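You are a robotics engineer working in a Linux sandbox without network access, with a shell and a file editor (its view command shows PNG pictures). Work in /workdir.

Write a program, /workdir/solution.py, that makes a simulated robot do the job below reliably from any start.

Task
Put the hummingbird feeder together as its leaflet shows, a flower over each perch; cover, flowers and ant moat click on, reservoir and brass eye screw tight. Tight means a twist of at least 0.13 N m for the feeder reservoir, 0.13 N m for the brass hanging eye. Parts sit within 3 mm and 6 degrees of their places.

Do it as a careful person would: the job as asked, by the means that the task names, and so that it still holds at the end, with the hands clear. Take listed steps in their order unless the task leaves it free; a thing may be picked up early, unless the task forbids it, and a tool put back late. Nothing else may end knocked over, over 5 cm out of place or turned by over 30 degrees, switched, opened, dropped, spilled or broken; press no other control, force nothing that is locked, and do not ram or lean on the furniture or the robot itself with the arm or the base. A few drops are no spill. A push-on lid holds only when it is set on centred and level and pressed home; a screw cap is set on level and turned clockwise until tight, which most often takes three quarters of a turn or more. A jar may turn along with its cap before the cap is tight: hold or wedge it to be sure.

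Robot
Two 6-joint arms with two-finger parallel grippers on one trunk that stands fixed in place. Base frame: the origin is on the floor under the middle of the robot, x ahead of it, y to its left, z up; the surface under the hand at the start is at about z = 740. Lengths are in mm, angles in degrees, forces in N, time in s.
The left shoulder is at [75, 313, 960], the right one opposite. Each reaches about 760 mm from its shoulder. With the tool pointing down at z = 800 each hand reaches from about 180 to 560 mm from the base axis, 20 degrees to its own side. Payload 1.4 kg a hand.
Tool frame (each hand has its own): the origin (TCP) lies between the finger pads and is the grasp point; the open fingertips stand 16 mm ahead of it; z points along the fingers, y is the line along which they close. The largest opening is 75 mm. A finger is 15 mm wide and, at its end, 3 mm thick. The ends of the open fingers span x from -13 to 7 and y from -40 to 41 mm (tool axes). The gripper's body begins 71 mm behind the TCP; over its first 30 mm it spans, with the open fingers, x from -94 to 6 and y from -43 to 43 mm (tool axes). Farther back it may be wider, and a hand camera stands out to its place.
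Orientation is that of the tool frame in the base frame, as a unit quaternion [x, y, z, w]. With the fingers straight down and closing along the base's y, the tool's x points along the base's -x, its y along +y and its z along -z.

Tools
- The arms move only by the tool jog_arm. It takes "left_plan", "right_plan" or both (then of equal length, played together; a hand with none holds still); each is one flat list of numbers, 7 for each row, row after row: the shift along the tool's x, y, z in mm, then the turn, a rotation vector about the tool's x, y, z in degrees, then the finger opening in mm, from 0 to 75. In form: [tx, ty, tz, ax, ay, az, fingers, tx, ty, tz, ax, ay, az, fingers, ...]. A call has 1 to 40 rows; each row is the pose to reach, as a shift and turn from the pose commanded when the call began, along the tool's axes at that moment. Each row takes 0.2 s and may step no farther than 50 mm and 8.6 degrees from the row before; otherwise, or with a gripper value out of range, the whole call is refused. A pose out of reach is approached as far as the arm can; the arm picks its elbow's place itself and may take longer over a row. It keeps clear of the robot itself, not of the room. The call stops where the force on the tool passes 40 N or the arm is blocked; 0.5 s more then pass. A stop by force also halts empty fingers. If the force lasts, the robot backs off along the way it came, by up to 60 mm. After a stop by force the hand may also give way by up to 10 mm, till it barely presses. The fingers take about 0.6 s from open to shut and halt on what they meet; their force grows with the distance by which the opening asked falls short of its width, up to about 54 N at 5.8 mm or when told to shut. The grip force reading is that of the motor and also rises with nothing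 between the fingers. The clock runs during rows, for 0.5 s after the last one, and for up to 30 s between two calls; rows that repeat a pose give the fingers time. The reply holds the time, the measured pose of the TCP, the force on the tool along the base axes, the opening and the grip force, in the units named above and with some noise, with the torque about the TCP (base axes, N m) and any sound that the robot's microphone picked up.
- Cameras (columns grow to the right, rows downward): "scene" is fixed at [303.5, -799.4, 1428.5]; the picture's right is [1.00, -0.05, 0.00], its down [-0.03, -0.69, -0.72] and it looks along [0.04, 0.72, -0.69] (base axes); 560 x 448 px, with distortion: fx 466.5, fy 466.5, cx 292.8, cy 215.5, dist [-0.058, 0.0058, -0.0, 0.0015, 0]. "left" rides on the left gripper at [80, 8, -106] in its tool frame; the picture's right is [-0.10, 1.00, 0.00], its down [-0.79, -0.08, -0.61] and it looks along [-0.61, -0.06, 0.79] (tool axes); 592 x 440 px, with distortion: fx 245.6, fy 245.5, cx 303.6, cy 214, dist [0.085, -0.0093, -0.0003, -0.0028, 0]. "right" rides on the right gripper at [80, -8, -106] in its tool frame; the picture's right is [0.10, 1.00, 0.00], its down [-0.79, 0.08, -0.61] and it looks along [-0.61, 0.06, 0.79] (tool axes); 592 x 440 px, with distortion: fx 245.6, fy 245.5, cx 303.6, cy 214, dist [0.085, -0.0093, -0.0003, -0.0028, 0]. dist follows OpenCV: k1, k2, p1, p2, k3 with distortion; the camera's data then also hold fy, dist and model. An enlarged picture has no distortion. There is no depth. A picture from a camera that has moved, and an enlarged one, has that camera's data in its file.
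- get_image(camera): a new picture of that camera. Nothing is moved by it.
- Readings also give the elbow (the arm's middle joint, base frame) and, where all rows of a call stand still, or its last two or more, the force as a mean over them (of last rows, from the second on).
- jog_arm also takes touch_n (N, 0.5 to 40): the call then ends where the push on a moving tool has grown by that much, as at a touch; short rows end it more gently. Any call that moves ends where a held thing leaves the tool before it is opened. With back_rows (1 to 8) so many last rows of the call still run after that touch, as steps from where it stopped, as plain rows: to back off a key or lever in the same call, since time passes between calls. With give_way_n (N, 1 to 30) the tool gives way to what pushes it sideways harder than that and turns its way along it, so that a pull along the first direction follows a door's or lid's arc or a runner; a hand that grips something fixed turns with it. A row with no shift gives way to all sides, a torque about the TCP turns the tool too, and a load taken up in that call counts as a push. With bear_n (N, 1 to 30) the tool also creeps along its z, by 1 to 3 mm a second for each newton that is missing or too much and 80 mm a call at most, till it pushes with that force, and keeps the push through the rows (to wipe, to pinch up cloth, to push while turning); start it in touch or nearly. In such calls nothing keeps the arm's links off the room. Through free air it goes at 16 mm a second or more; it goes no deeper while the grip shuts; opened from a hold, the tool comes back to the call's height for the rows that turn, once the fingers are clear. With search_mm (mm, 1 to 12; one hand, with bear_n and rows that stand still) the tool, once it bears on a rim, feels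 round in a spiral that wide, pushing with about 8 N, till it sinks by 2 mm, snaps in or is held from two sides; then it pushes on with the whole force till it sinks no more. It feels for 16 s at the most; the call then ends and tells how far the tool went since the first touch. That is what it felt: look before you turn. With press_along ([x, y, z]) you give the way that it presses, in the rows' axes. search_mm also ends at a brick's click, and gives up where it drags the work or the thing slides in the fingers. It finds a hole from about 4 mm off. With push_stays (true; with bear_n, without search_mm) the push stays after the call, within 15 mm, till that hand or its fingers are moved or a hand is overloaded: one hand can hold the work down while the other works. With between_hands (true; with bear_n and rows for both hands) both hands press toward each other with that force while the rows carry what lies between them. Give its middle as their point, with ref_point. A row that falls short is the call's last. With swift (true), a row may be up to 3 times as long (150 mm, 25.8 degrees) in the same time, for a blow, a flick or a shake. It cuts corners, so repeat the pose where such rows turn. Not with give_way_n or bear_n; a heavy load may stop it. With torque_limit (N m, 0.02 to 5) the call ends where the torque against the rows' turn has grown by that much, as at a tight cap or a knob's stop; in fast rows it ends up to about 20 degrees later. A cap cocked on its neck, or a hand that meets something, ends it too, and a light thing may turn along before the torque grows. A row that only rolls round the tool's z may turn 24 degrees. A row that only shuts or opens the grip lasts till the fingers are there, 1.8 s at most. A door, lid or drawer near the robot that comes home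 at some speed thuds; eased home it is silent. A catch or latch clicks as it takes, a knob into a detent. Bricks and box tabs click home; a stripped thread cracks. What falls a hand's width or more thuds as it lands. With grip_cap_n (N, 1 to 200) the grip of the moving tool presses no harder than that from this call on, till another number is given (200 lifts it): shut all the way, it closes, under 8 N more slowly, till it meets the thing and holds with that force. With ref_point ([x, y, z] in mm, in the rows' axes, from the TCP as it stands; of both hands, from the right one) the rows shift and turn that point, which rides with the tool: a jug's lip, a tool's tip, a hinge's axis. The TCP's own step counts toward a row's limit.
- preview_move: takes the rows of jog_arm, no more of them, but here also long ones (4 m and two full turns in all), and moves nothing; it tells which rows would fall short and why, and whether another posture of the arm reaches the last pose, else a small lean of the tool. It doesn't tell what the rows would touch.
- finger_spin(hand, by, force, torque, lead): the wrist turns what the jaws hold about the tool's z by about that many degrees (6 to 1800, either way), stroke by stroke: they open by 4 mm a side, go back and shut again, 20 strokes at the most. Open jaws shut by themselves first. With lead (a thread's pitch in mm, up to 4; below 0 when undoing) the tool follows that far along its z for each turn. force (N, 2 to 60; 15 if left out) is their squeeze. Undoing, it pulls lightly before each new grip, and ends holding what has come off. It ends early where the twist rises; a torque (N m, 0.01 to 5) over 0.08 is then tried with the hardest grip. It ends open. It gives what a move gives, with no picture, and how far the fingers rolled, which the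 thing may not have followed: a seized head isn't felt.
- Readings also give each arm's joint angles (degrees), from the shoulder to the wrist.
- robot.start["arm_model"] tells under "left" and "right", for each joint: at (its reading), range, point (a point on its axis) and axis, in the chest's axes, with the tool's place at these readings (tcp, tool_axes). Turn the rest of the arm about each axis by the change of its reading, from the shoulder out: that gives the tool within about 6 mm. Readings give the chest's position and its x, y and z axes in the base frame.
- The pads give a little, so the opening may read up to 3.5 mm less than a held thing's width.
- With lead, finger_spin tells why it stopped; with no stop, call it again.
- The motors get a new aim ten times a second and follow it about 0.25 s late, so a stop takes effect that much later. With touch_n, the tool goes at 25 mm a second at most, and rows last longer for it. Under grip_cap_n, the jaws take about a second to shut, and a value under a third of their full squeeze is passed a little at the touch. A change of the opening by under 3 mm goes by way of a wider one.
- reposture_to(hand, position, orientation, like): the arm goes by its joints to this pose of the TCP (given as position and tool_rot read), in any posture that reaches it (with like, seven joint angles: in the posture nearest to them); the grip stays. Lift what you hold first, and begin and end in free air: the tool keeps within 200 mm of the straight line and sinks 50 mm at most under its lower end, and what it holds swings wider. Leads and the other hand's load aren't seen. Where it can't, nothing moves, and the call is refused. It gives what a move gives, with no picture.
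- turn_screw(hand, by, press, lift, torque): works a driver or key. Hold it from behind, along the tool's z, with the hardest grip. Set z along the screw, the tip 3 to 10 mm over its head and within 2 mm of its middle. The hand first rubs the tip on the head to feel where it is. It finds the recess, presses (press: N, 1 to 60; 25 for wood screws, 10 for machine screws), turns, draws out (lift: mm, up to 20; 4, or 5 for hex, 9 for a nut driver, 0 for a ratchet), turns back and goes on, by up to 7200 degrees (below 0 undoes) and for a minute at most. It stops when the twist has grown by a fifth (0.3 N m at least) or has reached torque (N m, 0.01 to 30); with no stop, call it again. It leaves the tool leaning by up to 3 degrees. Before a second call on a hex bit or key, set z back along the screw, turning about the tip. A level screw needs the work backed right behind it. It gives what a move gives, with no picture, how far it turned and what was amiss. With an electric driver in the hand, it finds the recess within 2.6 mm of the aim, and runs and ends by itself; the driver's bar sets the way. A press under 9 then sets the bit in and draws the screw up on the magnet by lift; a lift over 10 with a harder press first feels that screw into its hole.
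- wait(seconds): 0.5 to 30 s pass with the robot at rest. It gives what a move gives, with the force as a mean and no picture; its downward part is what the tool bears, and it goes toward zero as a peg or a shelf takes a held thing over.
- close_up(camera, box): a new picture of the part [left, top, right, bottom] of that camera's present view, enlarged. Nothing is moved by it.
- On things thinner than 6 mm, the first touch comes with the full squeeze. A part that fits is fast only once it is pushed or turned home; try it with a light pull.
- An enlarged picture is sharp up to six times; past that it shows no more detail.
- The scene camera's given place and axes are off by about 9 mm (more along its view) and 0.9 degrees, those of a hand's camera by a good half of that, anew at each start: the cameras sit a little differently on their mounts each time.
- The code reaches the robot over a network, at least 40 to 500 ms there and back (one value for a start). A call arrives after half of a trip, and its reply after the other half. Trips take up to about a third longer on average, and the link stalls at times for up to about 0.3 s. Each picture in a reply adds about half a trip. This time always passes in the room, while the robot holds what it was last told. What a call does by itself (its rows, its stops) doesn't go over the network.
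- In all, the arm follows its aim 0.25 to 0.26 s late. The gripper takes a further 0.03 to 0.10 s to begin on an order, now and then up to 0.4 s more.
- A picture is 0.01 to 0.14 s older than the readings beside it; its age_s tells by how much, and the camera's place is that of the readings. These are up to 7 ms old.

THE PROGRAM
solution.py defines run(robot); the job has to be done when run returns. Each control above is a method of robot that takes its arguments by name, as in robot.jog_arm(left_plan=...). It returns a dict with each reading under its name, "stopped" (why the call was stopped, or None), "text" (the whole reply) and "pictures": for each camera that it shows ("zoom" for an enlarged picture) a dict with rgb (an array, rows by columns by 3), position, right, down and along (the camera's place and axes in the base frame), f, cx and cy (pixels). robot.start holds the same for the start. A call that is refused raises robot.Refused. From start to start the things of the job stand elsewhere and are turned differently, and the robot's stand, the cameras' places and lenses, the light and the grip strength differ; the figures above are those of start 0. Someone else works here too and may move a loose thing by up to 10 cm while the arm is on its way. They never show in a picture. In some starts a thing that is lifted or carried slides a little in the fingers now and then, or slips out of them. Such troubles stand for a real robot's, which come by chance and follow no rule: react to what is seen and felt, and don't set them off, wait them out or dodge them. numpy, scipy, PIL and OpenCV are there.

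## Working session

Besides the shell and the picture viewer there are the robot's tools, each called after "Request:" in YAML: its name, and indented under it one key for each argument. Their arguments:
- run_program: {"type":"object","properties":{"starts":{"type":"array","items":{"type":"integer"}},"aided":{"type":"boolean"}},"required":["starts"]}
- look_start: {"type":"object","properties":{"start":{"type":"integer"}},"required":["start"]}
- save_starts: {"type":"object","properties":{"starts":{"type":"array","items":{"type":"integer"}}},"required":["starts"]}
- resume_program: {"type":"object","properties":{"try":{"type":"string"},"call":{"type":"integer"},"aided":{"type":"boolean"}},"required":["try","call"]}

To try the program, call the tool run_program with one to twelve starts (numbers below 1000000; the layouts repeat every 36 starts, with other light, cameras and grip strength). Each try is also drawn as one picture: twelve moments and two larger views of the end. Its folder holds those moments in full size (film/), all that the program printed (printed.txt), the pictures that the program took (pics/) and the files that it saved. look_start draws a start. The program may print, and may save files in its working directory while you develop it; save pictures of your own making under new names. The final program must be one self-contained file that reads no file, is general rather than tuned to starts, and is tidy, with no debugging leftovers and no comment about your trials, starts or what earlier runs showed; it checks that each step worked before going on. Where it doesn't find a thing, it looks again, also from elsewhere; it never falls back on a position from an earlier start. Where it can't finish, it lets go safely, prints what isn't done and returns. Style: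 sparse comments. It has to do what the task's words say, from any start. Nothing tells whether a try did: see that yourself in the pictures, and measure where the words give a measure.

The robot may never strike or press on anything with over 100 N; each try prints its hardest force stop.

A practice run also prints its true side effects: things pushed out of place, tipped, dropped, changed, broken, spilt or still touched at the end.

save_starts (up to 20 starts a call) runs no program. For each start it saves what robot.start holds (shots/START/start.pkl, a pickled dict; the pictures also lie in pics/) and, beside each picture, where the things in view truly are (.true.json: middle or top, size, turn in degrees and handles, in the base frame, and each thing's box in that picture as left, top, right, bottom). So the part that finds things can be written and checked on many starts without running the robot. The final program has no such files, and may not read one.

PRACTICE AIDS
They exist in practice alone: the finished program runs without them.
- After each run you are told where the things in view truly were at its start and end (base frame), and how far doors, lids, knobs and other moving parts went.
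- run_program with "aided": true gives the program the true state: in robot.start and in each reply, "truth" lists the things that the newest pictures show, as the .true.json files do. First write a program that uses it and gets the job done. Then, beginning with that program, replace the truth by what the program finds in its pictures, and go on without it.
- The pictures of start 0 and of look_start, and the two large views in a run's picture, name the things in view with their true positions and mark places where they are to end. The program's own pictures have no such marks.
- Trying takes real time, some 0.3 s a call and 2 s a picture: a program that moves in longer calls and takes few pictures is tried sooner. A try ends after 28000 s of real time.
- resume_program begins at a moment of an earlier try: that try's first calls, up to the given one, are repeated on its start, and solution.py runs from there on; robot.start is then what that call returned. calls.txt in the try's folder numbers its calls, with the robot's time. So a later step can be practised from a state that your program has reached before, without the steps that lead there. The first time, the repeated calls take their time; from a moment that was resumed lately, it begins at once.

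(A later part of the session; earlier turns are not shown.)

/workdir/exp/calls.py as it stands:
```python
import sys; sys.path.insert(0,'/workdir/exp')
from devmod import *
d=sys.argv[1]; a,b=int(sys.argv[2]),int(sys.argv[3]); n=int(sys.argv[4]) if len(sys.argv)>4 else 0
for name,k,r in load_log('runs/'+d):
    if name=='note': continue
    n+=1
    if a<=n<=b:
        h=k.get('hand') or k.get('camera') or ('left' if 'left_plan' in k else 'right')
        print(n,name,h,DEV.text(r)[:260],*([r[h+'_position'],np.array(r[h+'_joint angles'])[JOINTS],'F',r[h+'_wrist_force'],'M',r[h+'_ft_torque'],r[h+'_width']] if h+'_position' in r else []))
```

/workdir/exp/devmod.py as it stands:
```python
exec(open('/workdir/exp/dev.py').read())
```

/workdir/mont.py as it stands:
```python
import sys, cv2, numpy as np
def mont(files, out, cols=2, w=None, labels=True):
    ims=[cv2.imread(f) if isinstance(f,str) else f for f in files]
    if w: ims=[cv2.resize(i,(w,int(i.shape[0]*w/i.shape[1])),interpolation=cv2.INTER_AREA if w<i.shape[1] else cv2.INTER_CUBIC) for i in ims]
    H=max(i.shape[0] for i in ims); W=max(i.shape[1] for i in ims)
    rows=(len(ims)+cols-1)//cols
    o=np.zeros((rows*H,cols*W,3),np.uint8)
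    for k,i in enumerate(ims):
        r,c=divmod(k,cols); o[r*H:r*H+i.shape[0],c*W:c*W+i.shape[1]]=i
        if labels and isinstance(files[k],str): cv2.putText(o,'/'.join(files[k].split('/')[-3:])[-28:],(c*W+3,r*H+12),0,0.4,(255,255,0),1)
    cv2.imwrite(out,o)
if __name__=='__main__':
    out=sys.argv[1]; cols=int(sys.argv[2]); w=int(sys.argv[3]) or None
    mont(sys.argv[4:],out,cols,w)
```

```bash
cd /workdir && cat src/i_plan.py
```

```text
# ---------------------------------------------------------------- room and reach

# The balls (x, y, z, radius) of the hand that come nearest to the robot's trunk.
CORNERS = np.array([(89, 0, -119, 31)] + [(x, y, -78, 23) for x in (-5, -89) for y in (-36, 36)])


@functools.lru_cache(None)
def hand_balls(width):
    """Balls (x, y, z, radius) that fill the hand, in the tool's frame."""
    balls = []
    for z in (15.5, 12, 6, 0, -7, -14, -23, -32, -42, -52):
        back = np.interp(-z, (-16, -13, 14, 38, 62), (-6.4, -9.5, -32, -58, -100))
        thick = np.interp(-z, (-16, 14, 38, 62), (1.7, 6.5, 17, 27))
        spare = np.interp(-z, (-6, 14, 52), (0.3, 1.5, 5))
        xs = np.linspace(back, 4.5 if z > 14 else 7, int((7 - back) / (6 + spare * 2)) + 2)
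        balls += [(x, side * (width / 2 + y), z, spare) for x in xs for y in (2 * spare, thick) for side in (-1, 1)]
    reach = max(32, width / 2 + 16)
    balls += [(x, y, -78, 23) for x in range(-5, -95, -21) for y in np.linspace(-reach, reach, 5)]
    balls += [(-44, 0, z, 44) for z in range(-115, -200, -27)] + [(-105, 0, -180, 58)]
    balls += [(x, 0, -122, 15) for x in range(0, 70, 16)] + [(89, 0, -119, 31)]
    return np.array(balls)


def carried(poses, points):
    """Points of one frame at each of its poses."""
    return points @ poses[..., :3, :3].swapaxes(-1, -2) + poses[..., None, :3, 3]


def clearance(points, radii, things):
    """How far balls keep from the table and from things; more than 30 mm is not told apart."""
    points, radii = points.reshape(-1, 3), np.broadcast_to(radii, points.shape[:-1]).ravel()
    least = min((points[:, 2] - radii).min() - TABLE, 30)
    low, high = (points - radii[:, None]).min(0), (points + radii[:, None]).max(0)
    for thing in things:
        at, extent = thing.T[:3, 3], EXTENTS[thing.kind] + 30
        if ((at > low - extent) & (at < high + extent)).all():
            near = norm(points - at, axis=1) < extent + radii
            least = (thing.distance(points[near]) - radii[near]).min(initial=least)
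    return least


def room(poses, width, things):
    balls = hand_balls(round(width))
    return clearance(carried(np.array(poses), balls[:, :3]), balls[:, 3], things)


def tightness(spare, least=0.8):
    return 3 * np.exp(-spare / 2) + 8 * max(0.8 - spare, 0) if spare > least else np.inf


def backed(T, by):
    return T @ pose(p=(0, 0, -by))


def strain(arm, T):
    """What it costs an arm to work at poses T; infinite where it can't."""
    cost = np.full(T.shape[:-2], np.inf)
    fair = (T[..., 2, 2] < -0.3) & (norm(T[..., :3, 3] - arm.shoulder, axis=-1) < 790)
    T = T[fair]
    (q, spare), lean = arm.angles(T), np.degrees(np.arccos(np.minimum(-T[:, 2, 2], 1)))
    near = (T[:, 0, 3] < 350) & (spare > 4)
    corners = carried(forward(arm.hand, q[near])[0], CORNERS[:, :3]) - UP * TABLE
    spare[near] *= (SOLIDS["robot"][0].distance(corners) > CORNERS[:, 3]).all(1)
    effort = (lean / 22) ** 2 + 2 * (lean / 48) ** 4 + np.clip(-arm.side * T[:, 1, 3] - 60, 0, None) / 40
    effort += np.clip(58 - q[:, 2], 0, None) ** 2 / 200
    for failure in arm.failures:
        effort += 5 * np.exp(-np.sum(((T - failure) / (0.55, 0.55, 0.55, 30)) ** 2, (1, 2)))
    cost[fair] = np.where(spare > 4, effort + 3 * np.exp(np.minimum(4 - spare, 0) / 7), np.inf)
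    return cost


def working_strain(arm, T, lift):
    """The strain at poses T and on the way down to them."""
    cost = strain(arm, T)
    fair = np.isfinite(cost)
    cost[fair] = np.maximum(cost[fair], np.maximum(strain(arm, raised(T[fair], lift)), strain(arm, backed(T[fair], lift))))
    return cost


def easiest(options, width, things, need):
    """Of (cost, arm, poses) options, the cheapest arm and poses at which the hand has the room it needs."""
    for cost, arm, poses in sorted(options, key=lambda option: option[0]):
        if np.isfinite(cost) and room(poses, width, things) > need:
            return arm, poses
    raise Stuck("no hand can get there")


def viewpoint(arms, point, distance, things, turn=0.0):
    """An arm and a pose from which it sees a point above its fingers, turned about as wished round its line of sight."""
    ways, options = list(itertools.product((1, 1.35), range(-30, 61, 10), range(-120, 121, 30))), []
    for arm in arms:
        poses = np.array([pose(rot_z(heading(point - arm.shoulder)) @ rot_y(-lean) @ rot_z(yaw) @ DOWN, point)
                          @ pose(p=-arm.eye[:3, 3] - far * distance * rot_y(-16)[:, 2]) for far, lean, yaw in ways])
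        options += [(cost + ((yaw - turn) / 35) ** 2 + 15 * (far - 1) + (lean < 0), arm, [T])
                    for cost, T, (far, lean, yaw) in zip(strain(arm, poses), poses, ways)]
    arm, (T,) = easiest(options, 75, things, 25)
    return arm, T


def way_out(arm, T, width, things):
    """A pose in free air to which the hand has a straight way from T."""
    def worth(step):
        way = np.array([shifted(T, step * share) for share in (0.2, 0.4, 0.6, 0.8, 1)])
        if arm.angles(way)[1].min() < 2.5:
            return -np.inf
        return 3 * min(room(way, width, things), here - 0.5, 3) + min(room(way[-1:], width, things), 12)

    here, steps = room([T], width, things), [-T[:3, 2] * 55, UP * 55, -T[:3, 2] * 35, UP * 35]
    steps += [UP * rise + unit(T[:3, 0] * (1, 1, 0)) * level for level, rise in ((45, 30), (-45, 30), (70, 8), (-70, 8))]
    return shifted(T, max(steps + [np.zeros(3)], key=worth))


def route(arm, goal, things):
    """Joint angles to pass on the way to a goal so that nothing is touched, the goal included."""
    balls = hand_balls(round(max(arm.opening, arm.width)))
    for thing in things:
        if thing.root is arm.load:
            shell = apply(inv(arm.T) @ thing.T, thing.shape.shell[::len(thing.shape.shell) // 50 + 1])
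            balls = np.vstack([balls, np.pad(shell, ((0, 0), (0, 1)))])
    things = [thing for thing in things if thing.root is not arm.load]

    def least(q):
        T, _, places = forward(arm.hand, q + arm.errors[:6])
        shares = np.linspace(0, 1, 4)[:, None]
        forearm = apply(arm.stand, places[:, 2:3] * shares + places[:, 3:4] * (1 - shares))
        return min(clearance(carried(arm.stand @ T, balls[:, :3]), balls[:, 3], things), clearance(forearm, 52, things))

    def margin(a, b):
        """The room on a leg, beyond what its ends allow for."""
        q = np.linspace(a, b, int(np.abs(b - a)[:4].max() / 2.5 + np.abs(b - a).max() / 10) + 3)
        return least(q[1:-1]) - min(22, ends - 3)

    def over(q, by):
        """Joint angles with the tool higher, and drawn in as far as that takes."""
        T = arm.tool(q)
        inward = unit((arm.shoulder - T[:3, 3]) * (1, 1, 0))
        for back in range(0, 200, 15):
            higher, spare = arm.angles(shifted(T, UP * by + inward * back))
            if spare > 4:
                return higher
        return q

    ends, best = least(np.array([arm.q, goal])), (-np.inf, [goal])
    for rises in ((0, 0), (0, 45), (45, 0), (45, 45), (100, 0), (0, 100), (100, 100), (160, 45), (45, 160), (170, 170)):
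        stops = [over(q, by) for q, by in zip((arm.q, goal), rises) if by] + [goal]
        spare = min(margin(a, b) for a, b in zip([arm.q] + stops, stops))
        if spare > best[0]:
            best = spare, stops
        if spare > 0:
            break
    DEV.route(arm, best[0], ends, len(best[1]))  # dev
    return best[1]


# ---------------------------------------------------------------- grasps

Grasp = collections.namedtuple("Grasp", "T lean width cost")
ROUGH = 2.5
Plan = collections.namedtuple("Plan", "cost arm grasp opening goal")
DETOUR = 9.0


@functools.lru_cache(None)
def grasps(kind):
    """All ways to hold a kind of part, as the tool's pose in the part's frame."""
    around, ends = range(0, 360, 15), (0, 180)
    # Per hold: where the pads meet the part, its width there, the depths in the fingers, and a cost.
    holds = {
        "base": [(pose(rot_z(a)) @ pose(rot_z(b), (0, 57.4, 21)) @ pose(p=(-6, 0, 0)), 3.2, (6,), 0)
                 for a in around for b in ends],
        "cover": [(pose(rot_z(a), (0, 0, 25)), 42, (7, 11), 0) for a in around],
        "perch": [(pose(rot_z(a), (x, 0, 7)), 14, (12, 15), x * x / 50) for a in ends for x in (1, 4.5, 7.5)]
                 + [(pose(rot_z(a + 90), (0, y, 10.5)), 14, (13, 16), ROUGH) for a in ends for y in (-3, 3)]
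                 + [(pose(rot_y(-23) @ rot_z(a), (-0.5, 0, 9)), 17.3, (13,), 2 * ROUGH) for a in range(0, 360, 30) if a % 90]
                 + [(pose(rot_z(a + 90), (15.5, 0, 6)), 45, (10, 13), ROUGH) for a in ends],
        "flower": [(pose(rot_z(a), (0, 0, 20)), 27, (8, 11), 0) for a in around],
        "gasket": [(pose(rot_z(a), (0, 0, 4)), 29, (14, 15), 0) for a in around],
        "reservoir": [(pose(rot_z(a), (0, 0, 95)), 56, (0,), 0) for a in around],
        "moat": [(pose(rot_z(a), (0, 0, 32)), 53, (2, 8), 0) for a in around],
        "eye": [(pose(rot_z(a), (0, 0, 26)), 28.3 if a % 180 else 4.7, (9, 5), 0) for a in range(0, 360, 90)],
    }[kind]
    steepest = {"base": 50, "cover": 50, "gasket": 50, "perch": 170}.get(kind, 120)
    found, alone = [], [Thing(kind, pose(p=(0, 0, 2 * TABLE)))]
    for (frame, width, depths, cost), lean in itertools.product(holds, range(-steepest, steepest + 1, 10)):
        for k, depth in enumerate(depths):
            T = frame @ pose(DOWN @ rot_y(lean)) @ pose(p=(-np.interp(lean, (-30, 0, 30), (1.5, -1, -3)), 0, -depth))
            if room([alone[0].T @ T], min(width + 10, 75), alone) > 0.8:
                found.append(Grasp(T, lean, width, cost + 0.7 * k))
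    return found


def blindness(kind, grasp):
    """What it costs that the camera sees a part's seat at a low angle, or a perch's from across the cover."""
    camera = apply(grasp.T, (80, 0, -106)) - UP * grasp.T[2, 3] / 2
    return (max(angle_between(camera, UP) - (38 if kind == "perch" and camera[0] < 0 else 48), 0) / 8) ** 2


def grasps_of(thing, things):
    """A base with its cover on is held by the cover's collar."""
    for other in things:
        if other.kind == "cover" and other.parent is thing:
            return [grasp._replace(T=other.pose @ grasp.T) for grasp in grasps("cover")]
    return grasps(thing.kind)


def off_table(poses, options):
    """Whether the hand keeps off the table, for each grasp and each pose of the part."""
    lowest = np.zeros((len(options), len(poses)))
    for i, grasp in enumerate(options):
        balls = hand_balls(round(grasp.width + 9))
        lowest[i] = (poses[:, 2] @ grasp.T @ np.c_[balls[:, :3], np.ones(len(balls))].T - balls[:, 3]).min(1)
    return lowest > TABLE + 0.8


def holding_strain(arm, poses, options, lift, fair=True):
    """The strain for each grasp and each pose of the part."""
    i, j = np.nonzero(np.broadcast_to(fair, (len(options), len(poses))))
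    cost = np.full((len(options), len(poses)), np.inf)
    cost[i, j] = working_strain(arm, poses[j] @ np.array([grasp.T for grasp in options])[i], lift)
    return cost


def take_room(thing, grasp, things):
    """The room that the hand has to take a part, and the opening for it."""
    way = [backed(thing.T @ grasp.T, by) for by in (0, 15, 35, 55)]
    best = (-np.inf, 0)
    for extra in (22, 14, 9):
        opening = min(grasp.width + extra, 75)
        best = max(best, (min(room(way, opening, things), extra / 3), opening))
        if best[0] > 2.5:
            break
    return best


def place_room(goal, grasp, things):
    there = goal @ grasp.T
    return room([there, raised(there, 14), backed(there, 25)], min(grasp.width + 6, 75), things)


def choose(arms, thing, goals, things, extra=None, limit=np.inf):
    """The cheapest plan to take a part straight to a goal, or None. Goals that cost extra are places on the table."""
    options, ranked = grasps_of(thing, things), []
    weight = 1.5 if extra is None else 0.5
    if extra is None:
        options = [grasp for grasp in options if grasp.cost < ROUGH]
        extra = np.array([[blindness(thing.kind, grasp)] for grasp in options])
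    others = [other for other in things if other.root is not thing]
    fair = off_table(thing.T[None], options)
    for arm in arms:
        take = holding_strain(arm, thing.T[None], options, 55, fair)[:, 0] + [grasp.cost for grasp in options]
        total = take[:, None] + weight * holding_strain(arm, goals, options, 25, take[:, None] < limit) + extra
        ranked += [(total[i, j], arm, i, j) for i in np.flatnonzero(take < limit) for j in np.argsort(total[i])[:6]]
    takes, best = functools.lru_cache(None)(lambda i: take_room(thing, options[i], things)), None
    for cost, arm, i, j in sorted(ranked, key=lambda entry: entry[0])[:1500]:
        if cost >= limit:
            break
        spare, opening = takes(i)
        cost += tightness(spare, -3.5)
        if cost < limit:
            cost += tightness(place_room(goals[j], options[i], others))
        if cost < limit:
            best, limit = Plan(cost, arm, options[i], opening, goals[j]), cost
    return best


def best_goal(arm, goals, things, extra=0.0):
    """The goal to which an arm best takes its load as it is now held, or None."""
    grasp = Grasp(inv(arm.load.pose), 0, arm.width + 1, 0)
    others = [other for other in things if other.root is not arm.load]
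    costs = holding_strain(arm, goals, [grasp], 25)[0] + extra
    ranked = [(costs[j] + 3 * np.exp(-spare / 2), j) for j in np.argsort(costs)[:40] if np.isfinite(costs[j])
              for spare in [place_room(goals[j], grasp, others)] if spare > -0.5]
    if not ranked: DEV.say("no goal", np.sort(costs)[:3], [round(place_room(goals[j], grasp, others), 1) for j in np.argsort(costs)[:3]])  # dev
    return goals[min(ranked)[1]] if ranked else None


def stopovers(thing, spots, every_rest=False):
    """Poses in which a part may be let go on the table, and for each the index of the one that it then falls into."""
    rests = RESTS[thing.kind][:1] + [levelled(thing.T)[:3, :3].T @ thing.T[:3, :3]] * bool(thing.T[2, 2] < 0.85)
    if every_rest:
        rests += RESTS[thing.kind][1:]
    stable = len(rests)
    if thing.kind == "perch":
        rests += [rot_x(roll) @ rot_y(pitch) for roll in (-18, 0, 18) for pitch in (0, 23) if roll or not pitch]
    poses = [shifted(resting(thing.kind, rest, yaw), (x, y, 0)) for rest in rests for x, y in spots for yaw in range(0, 360, 30)]
    index, each = np.arange(len(poses)), max(12 * len(spots), 1)
    return np.array(poses).reshape(-1, 4, 4), np.where(index < stable * each, index, index % each)


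def remaining_costs(arms, thing, stops, falls, goals, things):
    """What it would still cost to bring a part from each stop to a goal, by way of other stops if need be."""
    options, finishes, eases = grasps_of(thing, things), [], []
    others = [other for other in things if other.root is not thing]
    fair = off_table(stops, options)
    for arm in arms:
        costs = 1.5 * holding_strain(arm, goals, options, 25)
        costs += [[blindness(thing.kind, grasp)] for grasp in options]
        finishes.append([row.min() + tightness(place_room(goals[row.argmin()], grasp, others))
                         if row.min() < 30 and grasp.cost < ROUGH else np.inf for row, grasp in zip(costs, options)])
        eases.append(holding_strain(arm, stops, options, 55, fair) + [[grasp.cost] for grasp in options])
    ease = np.vstack(eases)
    direct, value = ease + np.concatenate(finishes)[:, None], np.full(len(stops), np.inf)
    for k in np.unique(falls):
        there = Thing(thing.kind, stops[k])
        for i in np.argsort(direct[:, k])[:4]:
            if direct[i, k] + 0.3 < value[k]:
                spare = take_room(there, options[i % len(options)], others + [there])[0]
                value[k] = min(value[k], direct[i, k] + tightness(spare))
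    value = value[falls]
    for _ in range(2):
        value = np.minimum(value, (ease + (0.5 * ease + value).min(1, keepdims=True, initial=np.inf) + DETOUR).min(0)[falls])
    return value + DETOUR


# ---------------------------------------------------------------- places on the table

def table_grid(table, xs, ys, margin):
    grid = np.array([(x, y, TABLE) for x in xs for y in ys], float)
    return grid[table.margin(grid) > margin]


def footroom(grid, thing):
    """How far points of the table are from a thing that stands on it."""
    return np.min([thing.distance(grid + UP * z) for z in (4, 12, 22, 40)], 0)


def free_spots(table, thing, things, taboo=()):
    """Some places, spread over the table, where a part can lie with room around it."""
    radius = norm((thing.shape.shell - thing.shape.middle)[:, :2], axis=1).max()
    grid = table_grid(table, range(230, 561, 15), range(-500, 501, 15), radius + 30)
    gaps = [footroom(grid, other) for other in things if other.root is not thing and other.kind != "robot"]
    gaps += [norm(grid - at[:3, 3], axis=1) - 125 for at in taboo]
    spare, spots = np.min(gaps, 0) - radius, set()
    for anchor in ((350, 0), (330, 130), (330, -130), (460, 60), (460, -60), (350, 300), (350, -300), thing.middle[:2]):
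        cost = norm(grid[:, :2] - anchor, axis=1) + 6 * np.clip(55 - spare, 0, None) + np.where(spare > 18, 0, np.inf)
        if np.isfinite(cost.min(initial=np.inf)):
            spots.add(tuple(grid[np.argmin(cost), :2]))
    return sorted(spots)


def remoteness(arm, points):
    """What it costs an arm that things lie at these points, up to what it costs to have them handed over."""
    return np.clip((norm(np.reshape(points, (-1, 3)) - arm.shoulder, axis=1) - 640) / 12, 0, DETOUR)


def screwing_costs(arms, poses, parts):
    """What it costs to fit these parts and turn the threaded ones with the feeder at these poses."""
    costs = []
    for arm in arms:
        r = norm((poses[:, :3, 3] - arm.shoulder)[:, :2], axis=1)
        fetching = remoteness(arm, [part.middle for part in parts]).sum()
        costs.append(np.where((r > 250) & (r < 412) & (poses[:, 0, 3] > 285), ((r - 340) / 45) ** 2 + fetching, np.inf))
    return np.min(costs, 0) + np.clip(315 - poses[:, 0, 3], 0, 30) / 6


def trimming_costs(arms, poses, parts, seats):
    """What it costs to fit these parts, the perches on these seats, with the base at these poses."""
    base, options = Thing("base", pose(p=(0, 0, TABLE))), {}
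    feeder = [base, Thing("cover", base.T @ SEATS["cover"][1][0])]
    for grasp in itertools.compress(grasps("perch"), off_table(resting_poses("perch")[:1], grasps("perch"))):
        if grasp.cost < ROUGH and place_room(base.T @ SEATS["perch"][1][0], grasp, feeder) > 1.5:
            options[grasp.lean, grasp.T[1, 1] > 0] = grasp
    goals = (poses[:, None] @ np.reshape(seats, (-1, 4, 4))).reshape(-1, 4, 4)
    perches = [part.middle for part in parts if part.kind == "perch"]
    blind = np.array([[blindness("perch", grasp)] for grasp in options.values()])
    total = np.min([(1.5 * holding_strain(arm, goals, list(options.values()), 25) + blind).min(0).clip(0, 2 * DETOUR)
                    + remoteness(arm, perches).sum() / max(len(perches), 1) for arm in arms], 0)
    total = total.reshape(len(poses), len(seats)).sum(1)
    for part in parts:
        if part.kind != "perch":
            total += np.min([2 * remoteness(arm, poses[:, :3, 3] - 60 * UP) + remoteness(arm, part.middle) for arm in arms], 0)
    return total


def work_places(table, base, things, yaws):
    """The base's own pose, then others on the table; for each, what its crowding costs and the parts in its way."""
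    grid = table_grid(table, range(290, 541, 25), range(-400, 401, 25), 88)
    others = [thing for thing in things if thing.root is not base and thing.kind != "robot"]
    gaps = np.array([footroom(grid, thing) for thing in others])
    movable = np.array([thing.kind in SHAPES for thing in others])[:, None]
    blocking = gaps < np.where(movable, 112, 100)
    crowding = np.where(blocking, np.where(movable, DETOUR + 3, np.inf), 3 * np.exp(np.minimum(112 - gaps, 12) / 14))
    places = [(base.T, 0.0, [])]
    for k in np.flatnonzero(crowding.sum(0) < 3 * DETOUR):
        cost = DETOUR + crowding[:, k].sum() + norm(grid[k] - base.T[:3, 3]) / 200
        places += [(pose(rot_z(yaw), grid[k]), cost, list(itertools.compress(others, blocking[:, k]))) for yaw in yaws]
    return places
```

```bash
cd /workdir && ls runs/046_start36; grep -n "found eye\|survey errors" runs/046_start36/say.txt | cut -c1-220; python3 mont.py tmp/m.png 3 520 runs/046_start36/dbg/{1596_locate_eye,1637_locate_eye,1678_locate_eye}.jpg; ls runs/046_start36/film; cat exp/moved.py
```

```text
calls.txt
dbg
film
film.png
log.pkl
pics
printed.txt
say.txt
solution.py
state_1029.pkl
state_1073.pkl
state_1092.pkl
state_1135.pkl
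state_1188.pkl
state_1237.pkl
state_1293.pkl
state_1412.pkl
state_1425.pkl
state_1463.pkl
state_1547.pkl
state_1591.pkl
state_1596.pkl
state_1634.pkl
state_1637.pkl
state_1675.pkl
state_1678.pkl
state_169.pkl
state_211.pkl
state_427.pkl
state_476.pkl
state_662.pkl
state_711.pkl
state_74.pkl
state_815.pkl
state_891.pkl
state_966.pkl
31:[74 102s 28c] found eye [(np.float64(0.07), array([529., 660., 760.])), (np.float64(0.01), array([ 434., -561.,  760.]))]
32:[74 102s 28c] survey errors bas 8 boa 7 sta 9 lea 16 cov 5 per 8 per 7 per 8 per 8 flo 9 flo 3 flo 7 flo 6 gas 12 res 21 moa 11 eye 398
195:[476 680s 74c] found eye [(np.float64(0.02), array([556., 266., 747.])), (np.float64(0.01), array([745., 314., 747.]))]
196:[476 680s 74c] survey errors bas 16 boa 9 sta 9 lea 14 per 8 per 11 per 18 flo 10 flo 9 flo 9 flo 8 gas 14 res 19 moa 10 eye 177
280:[711 1024s 100c] found eye [(np.float64(0.09), array([ 420., -368.,  760.])), (np.float64(0.03), array([ 949., -202.,  747.]))]
281:[711 1024s 100c] survey errors bas 15 boa 5 sta 9 lea 14 per 7 per 9 per 7 flo 9 flo 7 flo 6 flo 8 gas 11 res 20 moa 10 eye 748
524:[1135 1641s 168c] found eye [(np.float64(0.07), array([ 430., -560.,  760.])), (np.float64(0.02), array([ 957., -214.,  747.]))]
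525:[1135 1641s 168c] survey errors bas 15 boa 5 sta 9 lea 14 flo 14 flo 6 gas 11 res 36 moa 10 eye 924
616:[1293 1885s 209c] found eye [(np.float64(0.04), array([555., 258., 747.])), (np.float64(0.0), array([739., 306., 747.]))]
617:[1293 1885s 209c] survey errors bas 9 boa 4 sta 9 lea 14 gas 10 res 17 moa 8 eye 181
786:[1634 2473s 304c] found eye [(np.float64(0.09), array([ 421., -365.,  760.])), (np.float64(0.02), array([ 433., -577.,  747.]))]
787:[1634 2473s 304c] survey errors bas 14 boa 8 sta 9 lea 10 eye 745
813:[1675 2542s 324c] found eye [(np.float64(0.07), array([ 429., -555.,  760.])), (np.float64(0.01), array([ 938., -218.,  747.]))]
814:[1675 2542s 324c] survey errors bas 15 boa 5 sta 9 lea 10 eye 920
00_0s.png
01_48s.png
02_145s.png
03_228s.png
04_353s.png
05_668s.png
06_824s.png
07_1133s.png
08_1397s.png
09_1719s.png
10_2347s.png
11_2564s.png
import sys; sys.path.insert(0,'/workdir/exp')
from devmod import *
# moved.py RUN kind...: when single things of these kinds changed
run=sys.argv[1]; ks=sys.argv[2:]; n=0; last={}
for name,k,r in load_log('/workdir/runs/'+run):
    if name=='note': continue
    n+=1
    if not r.get('pictures'): continue
    for t in r.get('truth',[]):
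        kd=NAMES[t['name']]
        if kd in ks:
            v=np.r_[t['centre'],t.get('tilt',0) or 0]
            old=last.setdefault(kd,[])
            near=[o for o in old if norm(o[0]-v)<3.5]
            if near: near[0][1]=n
            else: print(n,kd,v,t['yaw'],'(before: seen at %s)'%(old[-1][1] if old else '-')); old.append([v,n])
```

View /workdir/tmp/m.png

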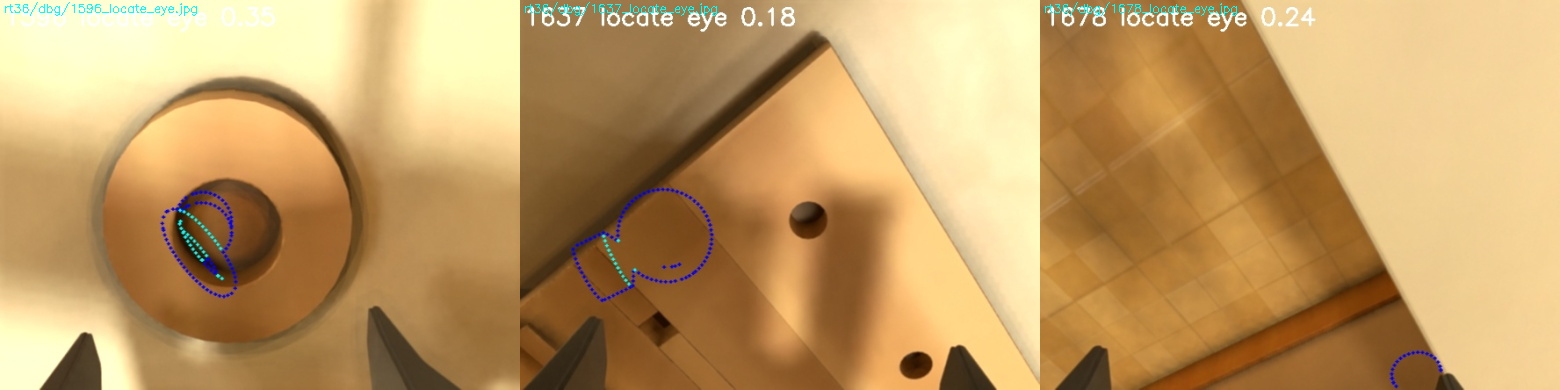

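```bash
cd /workdir && python3 exp/moved.py 046_start36 eye; python3 mont.py tmp/m.png 2 700 runs/046_start36/film/{00_0s,11_2564s}.png
```

```text
6 eye [726. 315. 761.   0.] 99.0 (before: seen at -)
```

View /workdir/tmp/m.png

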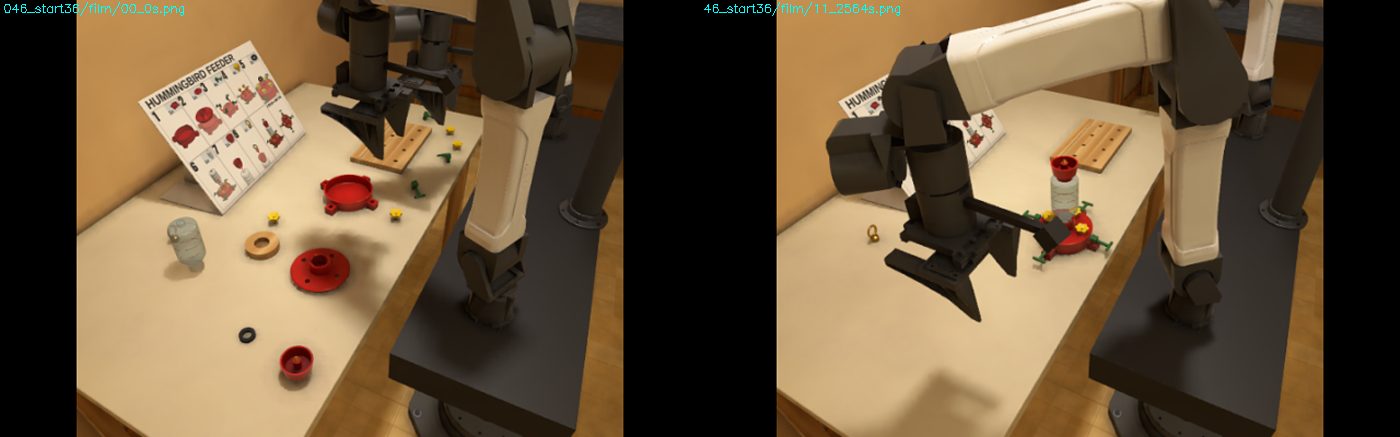

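```bash
cd /workdir && cat src/h_find.py
```

```text
# ---------------------------------------------------------------- finding things

# How each part may lie on the table, and how it may be propped up: then with the height of its origin.
RESTS = {
    "base": [np.eye(3)],
    "cover": [np.eye(3)],
    "perch": [rot_y(23), rot_y(-8) @ rot_x(180), rot_y(-90), rot_x(90) @ rot_z(12), rot_x(-90) @ rot_z(-12)],
    "flower": [np.eye(3), rot_x(180), rot_y(60), rot_y(60) @ rot_z(30)],
    "gasket": [np.eye(3)],
    "reservoir": [np.eye(3), rot_y(90)],
    "moat": [np.eye(3), rot_y(62), rot_y(80), rot_y(162)],
    "eye": [np.eye(3), rot_x(104), rot_x(-104)],
}
PROPPED = {"perch": [(np.eye(3), 13.0), (rot_y(43), 22.5)], "flower": [(np.eye(3), 6.5)]}
MAP_STEP = 4.0
MAP = np.stack(np.meshgrid(np.arange(80, 1000, MAP_STEP), np.arange(-780, 780, MAP_STEP), TABLE, indexing="ij"), -1)[:, :, 0]


def resting(kind, rest, yaw, height=None):
    """The pose of a part that lies with its middle over the origin."""
    shape, R = SHAPES[kind], rot_z(yaw) @ rest
    return pose(R, np.r_[-(R @ shape.middle)[:2], TABLE + (height or -(shape.shell @ rest[2]).min())])


@functools.lru_cache(None)
def resting_poses(kind):
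    poses = []
    for rest, height in [(rest, None) for rest in RESTS[kind]] + PROPPED.get(kind, []):
        period = SYMMETRY[kind] if abs(rest[2, 2]) > 0.999 else 360
        poses += [resting(kind, rest, yaw, height) for yaw in range(0, max(period, 1), 15 if SYMMETRY[kind] >= 90 else 20)]
    return np.array(poses)


@functools.lru_cache(None)
def surface_points(shape, n=4000):
    """Points spread evenly over a shape's surface."""
    A, B, C = shape.V[shape.F].transpose(1, 0, 2)
    area = np.cumsum(norm(np.cross(B - A, C - A), axis=1))
    k = np.searchsorted(area, (np.arange(n) + 0.5) / n * area[-1])
    u, v = np.sqrt(np.arange(n) * 0.754878 % 1)[:, None], (np.arange(n) * 0.569840 % 1)[:, None]
    return (A[k] * (1 - u) + B[k] * u * (1 - v) + C[k] * u * v).astype(np.float32)


def around(view, share):
    return np.ones((2 * int(view.f * share / 2) + 1,) * 2)


def blobs(view, colour, valid):
    """Masks of the patches of one colour."""
    green = view.rgb[..., 1]
    mask = likeness(view.rgb, colour) > 0.5
    if colour == "black":
        mask &= green < 0.5 * cv2.morphologyEx(green, cv2.MORPH_CLOSE, around(view, 0.15))
    if colour in ("yellow", "brass"):
        purity = cv2.blur(strength(view.rgb, colour), (3, 3))
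        mask &= purity > 0.5 * cv2.dilate(purity, around(view, 0.15))
    mask = np.uint8(mask & valid)
    if colour == "clear":
        mask = cv2.morphologyEx(mask & ~view.glare, cv2.MORPH_CLOSE, around(view, 0.025))
        mask = cv2.morphologyEx(mask, cv2.MORPH_OPEN, around(view, 0.025))
    count, labels, stats, _ = cv2.connectedComponentsWithStats(mask)
    return [labels == k for k in range(1, count) if stats[k, cv2.CC_STAT_AREA] > (view.f / 55) ** 2]


def shade(view, blob):
    """Whether a patch of either colour is rather brass or yellow."""
    red, green = view.rgb[..., 0], view.rgb[..., 1]
    beside = np.median(green[cv2.dilate(np.uint8(blob), around(view, 0.06)) > blob])
    brassy = 2.5 * np.log(np.median(red[blob] / green[blob])) - np.median(green[blob]) / beside > 0.1
    return "brass" if brassy else "yellow"


def match_blob(view, blob, valid, shape, poses, cells=36):
    """Poses of a shape, shifted along the table, by how well their silhouettes cover a blob, as (overlap, pose)."""
    camera, pixels = view.T[:3, 3], np.argwhere(blob)[:, ::-1]
    ray = unit(view.rays(pixels[::len(pixels) // 200 + 1]).mean(0))
    middles = poses[:, :3, :3] @ shape.middle + poses[:, :3, 3]
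    far = (np.median(middles[:, 2]) - camera[2]) / min(ray[2], -0.01)
    R, cell = swing(UP, ray), 2.7 * shape.radius / cells
    area = len(pixels) * (far * (ray @ view.T[:3, 2]) ** 1.5 / view.f / cell) ** 2
    if ray[2] > -0.3 or not 0.04 < area / cells ** 2 < 0.75:
        return []
    grid = (np.stack(np.mgrid[:cells, :cells], -1) - (cells - 1) / 2) * cell
    seen, valid = (layer > 0.5 for layer in view.lookup(camera + far * ray + grid @ R.T[:2], blob, valid))
    beyond = max(area - 1.2 * seen.sum(), 0)
    points, matches = surface_points(shape) - np.float32(shape.middle), []
    for T, middle in zip(poses, middles):
        P = points @ np.float32(T[:3, :3].T @ R)
        flat = P[:, :2] * (0.975 * far / cell / ((middle[2] - camera[2]) / ray[2] + P[:, 2:]))
        shift, step = np.zeros(2), np.zeros(2)
        for _ in range(2 if valid.all() else 4):
            shift = shift - step
            whole = np.zeros((cells, cells), bool)
            whole[tuple(np.clip(flat + np.float32(shift + cells / 2), 0, cells - 1).astype(int).T)] = True
            drawn = whole & valid
            step = grid[drawn].sum(0) / cell / max(drawn.sum(), 1)
        through = far * ray + R[:, :2] @ (shift - step) * cell
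        overlap = (drawn & seen).sum() / ((drawn | seen).sum() + beyond) * (drawn.sum() / whole.sum()) ** 0.4
        matches.append((overlap, shifted(T, camera + through * (middle[2] - camera[2]) / through[2] - middle)))
    return sorted(matches, key=lambda match: -match[0])


def unhidden(view, things, colour=None):
    """The pixels of a view that show neither the hand, the leaflet's print, a held part nor the feeder.

    With a colour, only those parts count that could be taken for it.
    """
    hidden = np.zeros(view.size[::-1], np.uint8)
    for thing in things:
        if thing.hand or thing.parent or thing.kind == "base" and thing.examined:
            P = apply(inv(view.T) @ thing.T, thing.shape.shell)
            mistakable = colour not in ("green", "yellow") or KEYS[colour][0] == KEYS[thing.shape.colour][0]
            if mistakable and (P[:, 2] > 0.4 * norm(P, axis=1)).all():
                grown = 2 * int(3 * view.f / P[:, 2].mean()) + 1
                hidden |= cv2.dilate(view.silhouette(thing.shape, thing.T), np.ones((grown, grown)))
        if thing.kind == "leaflet":
            y, z = np.mgrid[-218:219:10.9, 2:340:10]
            P = apply(inv(view.T) @ thing.T @ pose(rot_y(36)), np.c_[0 * y.ravel(), y.ravel(), z.ravel()])
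            pixels = view.pixels(P[P[:, 2] > 0.45 * norm(P, axis=1)])
            if len(pixels):
                cv2.fillConvexPoly(hidden, cv2.convexHull(pixels.astype(np.int32)), 1)
    return view.open & (hidden == 0)


def rests_at(view, blob, kind, things):
    """The poses in which a part may lie where a patch is seen: on the table, or on the feeder's cover."""
    for cover in things:
        if cover.kind == "cover" and cover.parent:
            top = apply(cover.T, (0, 0, 12.5))
            if norm(view.on_level(np.argwhere(blob).mean(0)[::-1], top[2] + 7)[0, :2] - top[:2]) < 56:
                return raised(resting_poses(kind), top[2] - TABLE)
    return resting_poses(kind)


def presence(view, shape, T, valid):
    """The share of a shape that the view can show, and how much of that has the shape's colour."""
    P = apply(inv(view.T) @ T, surface_points(shape)[::17])
    pixels, shown = view.pixels(P), P[:, 2] > 0.5 * norm(P, axis=1)
    for screen, _ in view.screens[len(view.hand):]:
        shown &= ~covered(screen, P, 0.0)
    pixels = pixels[view.inside(pixels) & shown].round().astype(int)
    pixels = pixels[valid[pixels[:, 1], pixels[:, 0]]]
    colour = likeness(view.rgb[pixels[:, 1], pixels[:, 0]], shape.colour)
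    return len(pixels) / len(P), np.sum(colour > 0.5) / max(len(pixels), 1)


def turned_to_holes(view, T):
    """The cover's pose, turned about its axis until its holes lie on those of the view."""
    turns = np.arange(-45, 45, 0.5)
    rings = np.array([[apply(quarter, circle(radius, 12.5, 41, 12)) for quarter in QUARTERS] for radius in (3.9, 6.3)])
    points = carried(T @ spins(2, turns), rings.reshape(-1, 3))
    *rgb, shown = view.lookup(points, *np.moveaxis(view.rgb, 2, 0), view.open)
    inside, outside = np.moveaxis(np.stack(rgb, -1).reshape(len(turns), 2, 4, 12, 3), 1, 0)
    contrast = norm(inside - outside, axis=-1) / (norm(outside, axis=-1) + 20) * shown.reshape(-1, 2, 4, 12).min(1)
    match = np.sqrt(np.percentile(contrast, 30, axis=2)).sum(1)
    DEV.match = match  # dev
    return T @ pose(rot_z(turns[np.argmax(sum(np.roll(match, k) for k in range(-2, 3)))]))


def best_cover(view, members, T, reach):
    """The pose on the table near T at which the (shape, pose) members of a group best cover their colours."""
    maps = {colour: (likeness(view.rgb, colour) - 0.4) * view.open for colour in {shape.colour for shape, _ in members}}
    steps = np.array(list(itertools.product(np.linspace(-1, 1, 11), np.linspace(-1, 1, 11), np.linspace(-1, 1, 9))))
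    for shift, turn in ((reach, 40), (reach / 5, 10), (reach / 20, 3)):
        poses = shifted(T @ spins(2, steps[:, 2] * turn), steps * (shift, shift, 0))
        score = sum(view.lookup(carried(poses @ place, surface_points(shape, int(shape.radius ** 2 / 20) + 10)),
                                maps[shape.colour])[0].sum(1) for shape, place in members)
        T = poses[np.argmax(score)]
    return T


def best_edges(view, shape, T, reach):
    """The pose, shifted along the table from T, at which a shape's edges best lie on those of the view."""
    outline, per_mm = Outline(view, shape, T, 4), view.f / norm(T[:3, 3] - view.T[:3, 3])
    if len(outline.points) < 20:
        return T
    smooth = cv2.GaussianBlur(np.log(view.rgb + 12), (0, 0), 0.4 * per_mm)
    slopes = [np.abs(cv2.Scharr(smooth, -1, *order)).sum(2) * np.sign(cv2.Scharr(smooth, -1, *order).sum(2))
              for order in ((1, 0), (0, 1))]
    steps = np.array(list(itertools.product(*[np.arange(-reach, reach + 1, 1.25)] * 2, [0])))
    du, dv = view.lookup(apply(T, outline.points) + steps[:, None], *[slope * view.open * per_mm / 32 for slope in slopes])
    nu, nv = outline.normal.T
    across = np.clip(np.abs(du * nu + dv * nv) - 2 * np.abs(du * nv - dv * nu), 0, None)
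    return shifted(T, steps[np.argmax(across / (across + 0.05) @ outline.worth)])


def first_guess(view, shape, T):
    """Where to begin a fit. Glass has too many edges to begin anywhere but right on them."""
    return best_edges(view, shape, T, 10) if shape.colour == "clear" else T


def lowest(shape, T):
    return apply(T, shape.shell)[:, 2].min() - TABLE


def alike(one, other):
    return KEYS[one.shape.colour][0] == KEYS[other.shape.colour][0]


def detect(views, kinds, things, table):
    """The parts of these kinds that the views show, the surest first, as (weight, Thing)."""
    found, valids = [], [unhidden(view, things) for view in views]
    for view, valid in zip(views, valids):
        for colour in {SHAPES[kind].colour for kind in kinds}:
            for blob, kind in itertools.product(blobs(view, colour, unhidden(view, things, colour)), SHAPES):
                if SHAPES[kind].colour == colour:
                    matches = match_blob(view, blob, valid | blob, SHAPES[kind], rests_at(view, blob, kind, things))
                    doubt = 0.25 * (colour in ("brass", "yellow") and shade(view, blob) != colour)
                    by_rest = {round(T[2, 3]): (overlap - doubt, Thing(kind, T), view) for overlap, T in matches[::-1]}
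                    found += [entry for entry in by_rest.values() if entry[0] > max(0.33, matches[0][0] - doubt - 0.2)]
    groups = []
    for overlap, thing, view in sorted(found, key=lambda entry: -entry[0]):
        for first, votes in groups:
            if (first.kind == thing.kind and abs(first.T[2, 3] - thing.T[2, 3]) < 0.5
                    and norm(first.middle - thing.middle) < 14 + thing.shape.radius / 8):
                votes.setdefault(view, overlap)
                break
        else:
            groups.append((thing, {view: overlap}))
    ranked = []
    for thing, votes in groups:
        if table is None or table.margin(thing.middle) > -10:
            others = [presence(view, thing.shape, thing.T, valid) for view, valid in zip(views, valids)
                      if view not in votes and norm(view.T[:3, 3] - thing.middle) < 600]
            doubts = sum(shown > 0.8 and colour < 0.05 for shown, colour in others)
            usual = abs(thing.T[2, 3] - resting_poses(thing.kind)[0, 2, 3]) < 0.5
            weight = sum((overlap - 0.3) ** 2 for overlap in votes.values()) * (len(votes) / (len(votes) + doubts)) ** 2
            ranked.append((weight * (1 if usual else 0.6), thing))
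    kept = []
    for weight, thing in sorted(ranked, key=lambda entry: -entry[0]):
        if not any(alike(other, thing)
                   and norm(other.middle - thing.middle) < max(other.shape.radius, thing.shape.radius) for _, other in kept):
            kept.append((weight, thing))
    return [entry for entry in kept if entry[1].kind in kinds]


class Table:
    """The table top as the views show it, and the things on it that are not parts."""

    def __init__(self, views):
        def mosaic(colour, height):
            layers = np.array([view.lookup(MAP + UP * height, likeness(view.rgb, colour) * view.open, view.open)
                               for view in views])
            return layers[:, 0].max(0), layers[:, 0].sum(0) / (layers[:, 1].sum(0) + 0.05)

        free = cv2.morphologyEx(np.uint8(mosaic("table", 0)[0] > 0.6), cv2.MORPH_OPEN, np.ones((5, 5)))
        _, labels, stats, _ = cv2.connectedComponentsWithStats(free)
        if len(stats) < 2:
            raise Trouble("the table is not in view")
        self.edges = ConvexHull(MAP[labels == 1 + np.argmax(stats[1:, cv2.CC_STAT_AREA])][:, :2]).equations
        top = self.margin(MAP) > 0
        wood = mosaic("wood", 14)[1] * top
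        board = best_place(wood, lambda x, y: np.maximum(np.abs(x) - 125, np.abs(y) - 75), range(0, 180, 2))
        wood = wood * (Thing("board", board).distance(MAP + UP) > 12)
        stand = best_place(wood, lambda x, y: np.hypot(x, y) - 36, [0])
        leaflet = best_place(mosaic("paper", 0)[1] * (MAP[..., 0] > 500),
                             lambda x, y: np.where(x < 30, np.maximum(-x, np.abs(y) - 212), 99), range(-24, 25, 2))
        self.things = [Thing("board", board), Thing("stand", stand), Thing("leaflet", leaflet)]
        DEV.maps = free, wood  # dev

    def margin(self, points):
        return -(points[..., :2] @ self.edges[:, :2].T + self.edges[:, 2]).max(-1)


def best_place(layer, distance, yaws):
    """The pose at which a figure, given by the distance from its outline, best matches a map."""
    grid, best = np.stack(np.mgrid[-60:61, -60:61], -1) * MAP_STEP, (-np.inf, None)
    for yaw in yaws:
        d = distance(*np.moveaxis(grid @ rot_z(yaw)[:2, :2], -1, 0))
        kernel = np.clip(-d / 2, -1, 1) * (d < 20) * np.where(d < -20, 0.3, 1)
        score = cv2.filter2D(np.float32(layer - 0.35), -1, np.float32(kernel))
        at = np.unravel_index(np.argmax(score), score.shape)
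        best = max(best, (score[at], yaw, at))
    return pose(rot_z(best[1]), MAP[best[2]])
```

```bash
cd /workdir && cat exp/rv.py; cat src/d_vision.py | sed -n 1,120p; python3 exp/calls.py 046_start36 1596 1632 | grep -i image
```

```text
import sys; sys.path.insert(0,'/workdir/exp')
from devmod import *
def views_of(run,calls,cell):
    V=load_views(run); notes={k['call']:k for name,tag,k in load_log('/workdir/runs/'+run) if name=='note' and tag=='view'}
    out=[]
    for n in calls:
        k=notes[n]; arm=[a for a in cell.arms if a.hand==k['hand']][0]
        v=view_of(V[n],arm.balance); v.T=k['T']; eye=inv(k['tool'])@k['T']
        v.hand=[(fingers(max(k['width'],0)),inv(eye)),(PALM,inv(eye))]; v.unhide(); v.arm=arm; v.bent=k['bent']; v.call=n; v.truth=V[n][2].get('truth',[]); v.tool=k['tool']; out.append(v)
    return out
def state(run,n):
    fs=sorted(int(re.findall(r'state_(\d+)',f)[0]) for f in glob.glob('/workdir/runs/%s/state_*.pkl'%run))
    return DEV.load(None,'%s/state_%d.pkl'%(run,max([k for k in fs if k<=n],default=fs[0])))
def sheet(ims,cols=4,w=400,f='/workdir/tmp/m.png'):
    ims=[cv2.resize(i,(w,w*3//4),interpolation=cv2.INTER_AREA) for i in ims]; ims+=[0*ims[0]]*(-len(ims)%cols)
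    cv2.imwrite(f,np.vstack([np.hstack(ims[i:i+cols]) for i in range(0,len(ims),cols)]))
# ---------------------------------------------------------------- pictures

# Pixel centres lie at whole numbers, and a coloured edge is found this many pixels inside the true one.
PIXEL_ORIGIN, EDGE_BIAS = -0.5, 0.25
TABLE_COLOUR = np.array([1.14, 1.0, 0.74])
# For each colour: a mix of red, green and blue that the table lacks, and its least share of the brightness.
KEYS = {
    "red": ((1.0, -1.55, 0.55), 0.22),
    "green": ((-1.0, 1.55, -0.55), 0.22),
    "yellow": ((0.0, 0.62, -1.0), 0.2),
    "brass": ((0.0, 0.62, -1.0), 0.18),
    "clear": ((-0.65, 0.0, 1.0), 0.045),
    "black": ((-0.33, -0.34, -0.33), 0.0),
    "dark": ((-0.6, -0.4, 0.0), 0.0),
}
# The range of log(blue / green), and the most of log(red / green).
BLUENESS = {"paper": (-0.23, 0.2, 0.3), "table": (-0.46, -0.23, 0.3), "wood": (-0.9, -0.47, 0.55)}


def soft(x):
    return np.clip(0.5 + 0.5 * x, 0, 1)


def strength(rgb, colour):
    return rgb @ np.float32(KEYS[colour][0]) / (rgb.mean(-1) + 4)


def likeness(rgb, colour):
    """How much the pixels look like a colour, from 0 to 1."""
    r, g, b = rgb[..., 0], rgb[..., 1], rgb[..., 2]
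    bright = (r + g + b) / 3 + 4
    if colour in BLUENESS:
        blue, red = np.log((b + 1) / (g + 1)), np.log((r + 1) / (g + 1))
        low, high, reddest = BLUENESS[colour]
        return soft(np.minimum(np.minimum(blue - low, high - blue), reddest - red) / 0.04) * (bright > 55)
    if colour == "black":
        return soft(np.log(72 / bright) / 1.2) * soft((0.5 - np.abs(np.log((r + 3) / (g + 3)) - 0.25)) / 0.15)
    if colour == "dark":
        return soft(np.log(85 / bright) / 0.7)
    p = soft((strength(rgb, colour) - KEYS[colour][1]) / (0.06 if colour == "clear" else 0.09))
    if colour in ("yellow", "brass"):
        p = p * soft((2.3 - r / (g + 2)) / 0.2) * soft((r / (g + 2) - 0.85) / 0.1)
    return p


class View:
    """A picture and the pose T of the camera that took it."""

    def __init__(self, picture, balance=1.0):
        self.rgb = cv2.GaussianBlur(picture["rgb"].astype(np.float32), (0, 0), 0.7) * np.float32(balance)
        self.glare = picture["rgb"].max(2) > 248
        self.size = np.array(self.rgb.shape[1::-1])
        self.f = picture["f"]
        self.scale = np.array([self.f, picture.get("fy", self.f)])
        self.centre = np.array([picture["cx"], picture["cy"]]) + PIXEL_ORIGIN
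        self.dist = np.array(picture.get("dist", np.zeros(5)), float)
        axes = np.array([picture["right"], picture["down"], picture["along"]], float).T
        self.T = pose(Rotation.from_matrix(axes).as_matrix(), picture["position"])
        self.screens, self.hand = [], []

    def open(self):
        """The pixels that the hand does not hide."""
        hidden = np.zeros(self.size[::-1], np.uint8)
        for shape, T in self.hand:
            hidden |= self.silhouette(shape, self.T @ T)
        return cv2.dilate(hidden, np.ones((2 * int(self.f / 90) + 1,) * 2)) == 0

    def hide(self, shape, T, spare):
        """Notes a shape that may hide others, give or take spare mm."""
        self.screens.append((shape.screen(inv(self.T) @ T), spare))

    def unhide(self):
        """Forgets all that may hide things but the hand."""
        self.screens = [(shape.screen(T), spare) for (shape, T), spare in zip(self.hand, (0.8, 2.0))]

    def pixels(self, points):
        """Pixels of points in the camera's frame."""
        x, y = (points[..., :2] / np.maximum(points[..., 2:], 1.0)).T
        k1, k2, p1, p2, _ = self.dist
        r2 = np.minimum(x * x + y * y, 4.0)
        radial = 1 + k1 * r2 + k2 * r2 * r2
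        return np.array([x * radial + 2 * p1 * x * y + p2 * (r2 + 2 * x * x),
                         y * radial + 2 * p2 * x * y + p1 * (r2 + 2 * y * y)]).T * self.scale + self.centre

    def project(self, points):
        return self.pixels(apply(inv(self.T), points))

    def inside(self, pixels, border=0):
        return ((pixels >= border) & (pixels <= self.size - 1 - border)).all(-1)

    def rays(self, pixels):
        x = (np.asarray(pixels, float).reshape(-1, 1, 2) - self.centre) / self.scale
        x = cv2.undistortPoints(x, np.eye(3), self.dist)[:, 0]
        return unit(np.c_[x, np.ones(len(x))]) @ self.T[:3, :3].T

    def on_level(self, pixels, z):
        rays = self.rays(pixels)
        return self.T[:3, 3] + rays * (z - self.T[2, 3]) / np.minimum(rays[:, 2:], -1e-3)

    def sample(self, pixels):
        u = np.asarray(pixels, np.float32)
        return cv2.remap(self.rgb, u[..., 0], u[..., 1], cv2.INTER_LINEAR, borderMode=cv2.BORDER_REPLICATE)

    def lookup(self, points, *layers):
        """The values of pixel maps at a grid of points; 0 outside the picture."""
        P = apply(inv(self.T), points.reshape(-1, 3))
        u = np.where(P[:, 2:] > 0.4 * norm(P, axis=1)[:, None], self.pixels(P), -9)
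        u = u.astype(np.float32).reshape(*points.shape[:2], 2)
        return [cv2.remap(layer.astype(np.float32), u[..., 0], u[..., 1], cv2.INTER_LINEAR) for layer in layers]

    def silhouette(self, shape, T, shrink=1):
        mask = np.zeros(self.size[::-1] // shrink, np.uint8)
        corners = np.round((self.project(apply(T, shape.V)) + 0.5) * 16 / shrink - 8).clip(-1e5, 1e5)
        facing = np.sum(shape.N * (shape.V[shape.F[:, 0]] - apply(inv(T), self.T[:3, 3])), 1) < 0
        for triangle in corners.astype(np.int32)[shape.F[facing]]:
            cv2.fillConvexPoly(mask, triangle, 1, shift=4)
        return mask


1601 get_image left taken
1604 get_image left taken
1607 get_image left taken
1610 get_image left taken
1613 get_image left taken
1617 get_image right taken
1620 get_image right taken
1623 get_image right taken
1626 get_image right taken
1629 get_image right taken
```

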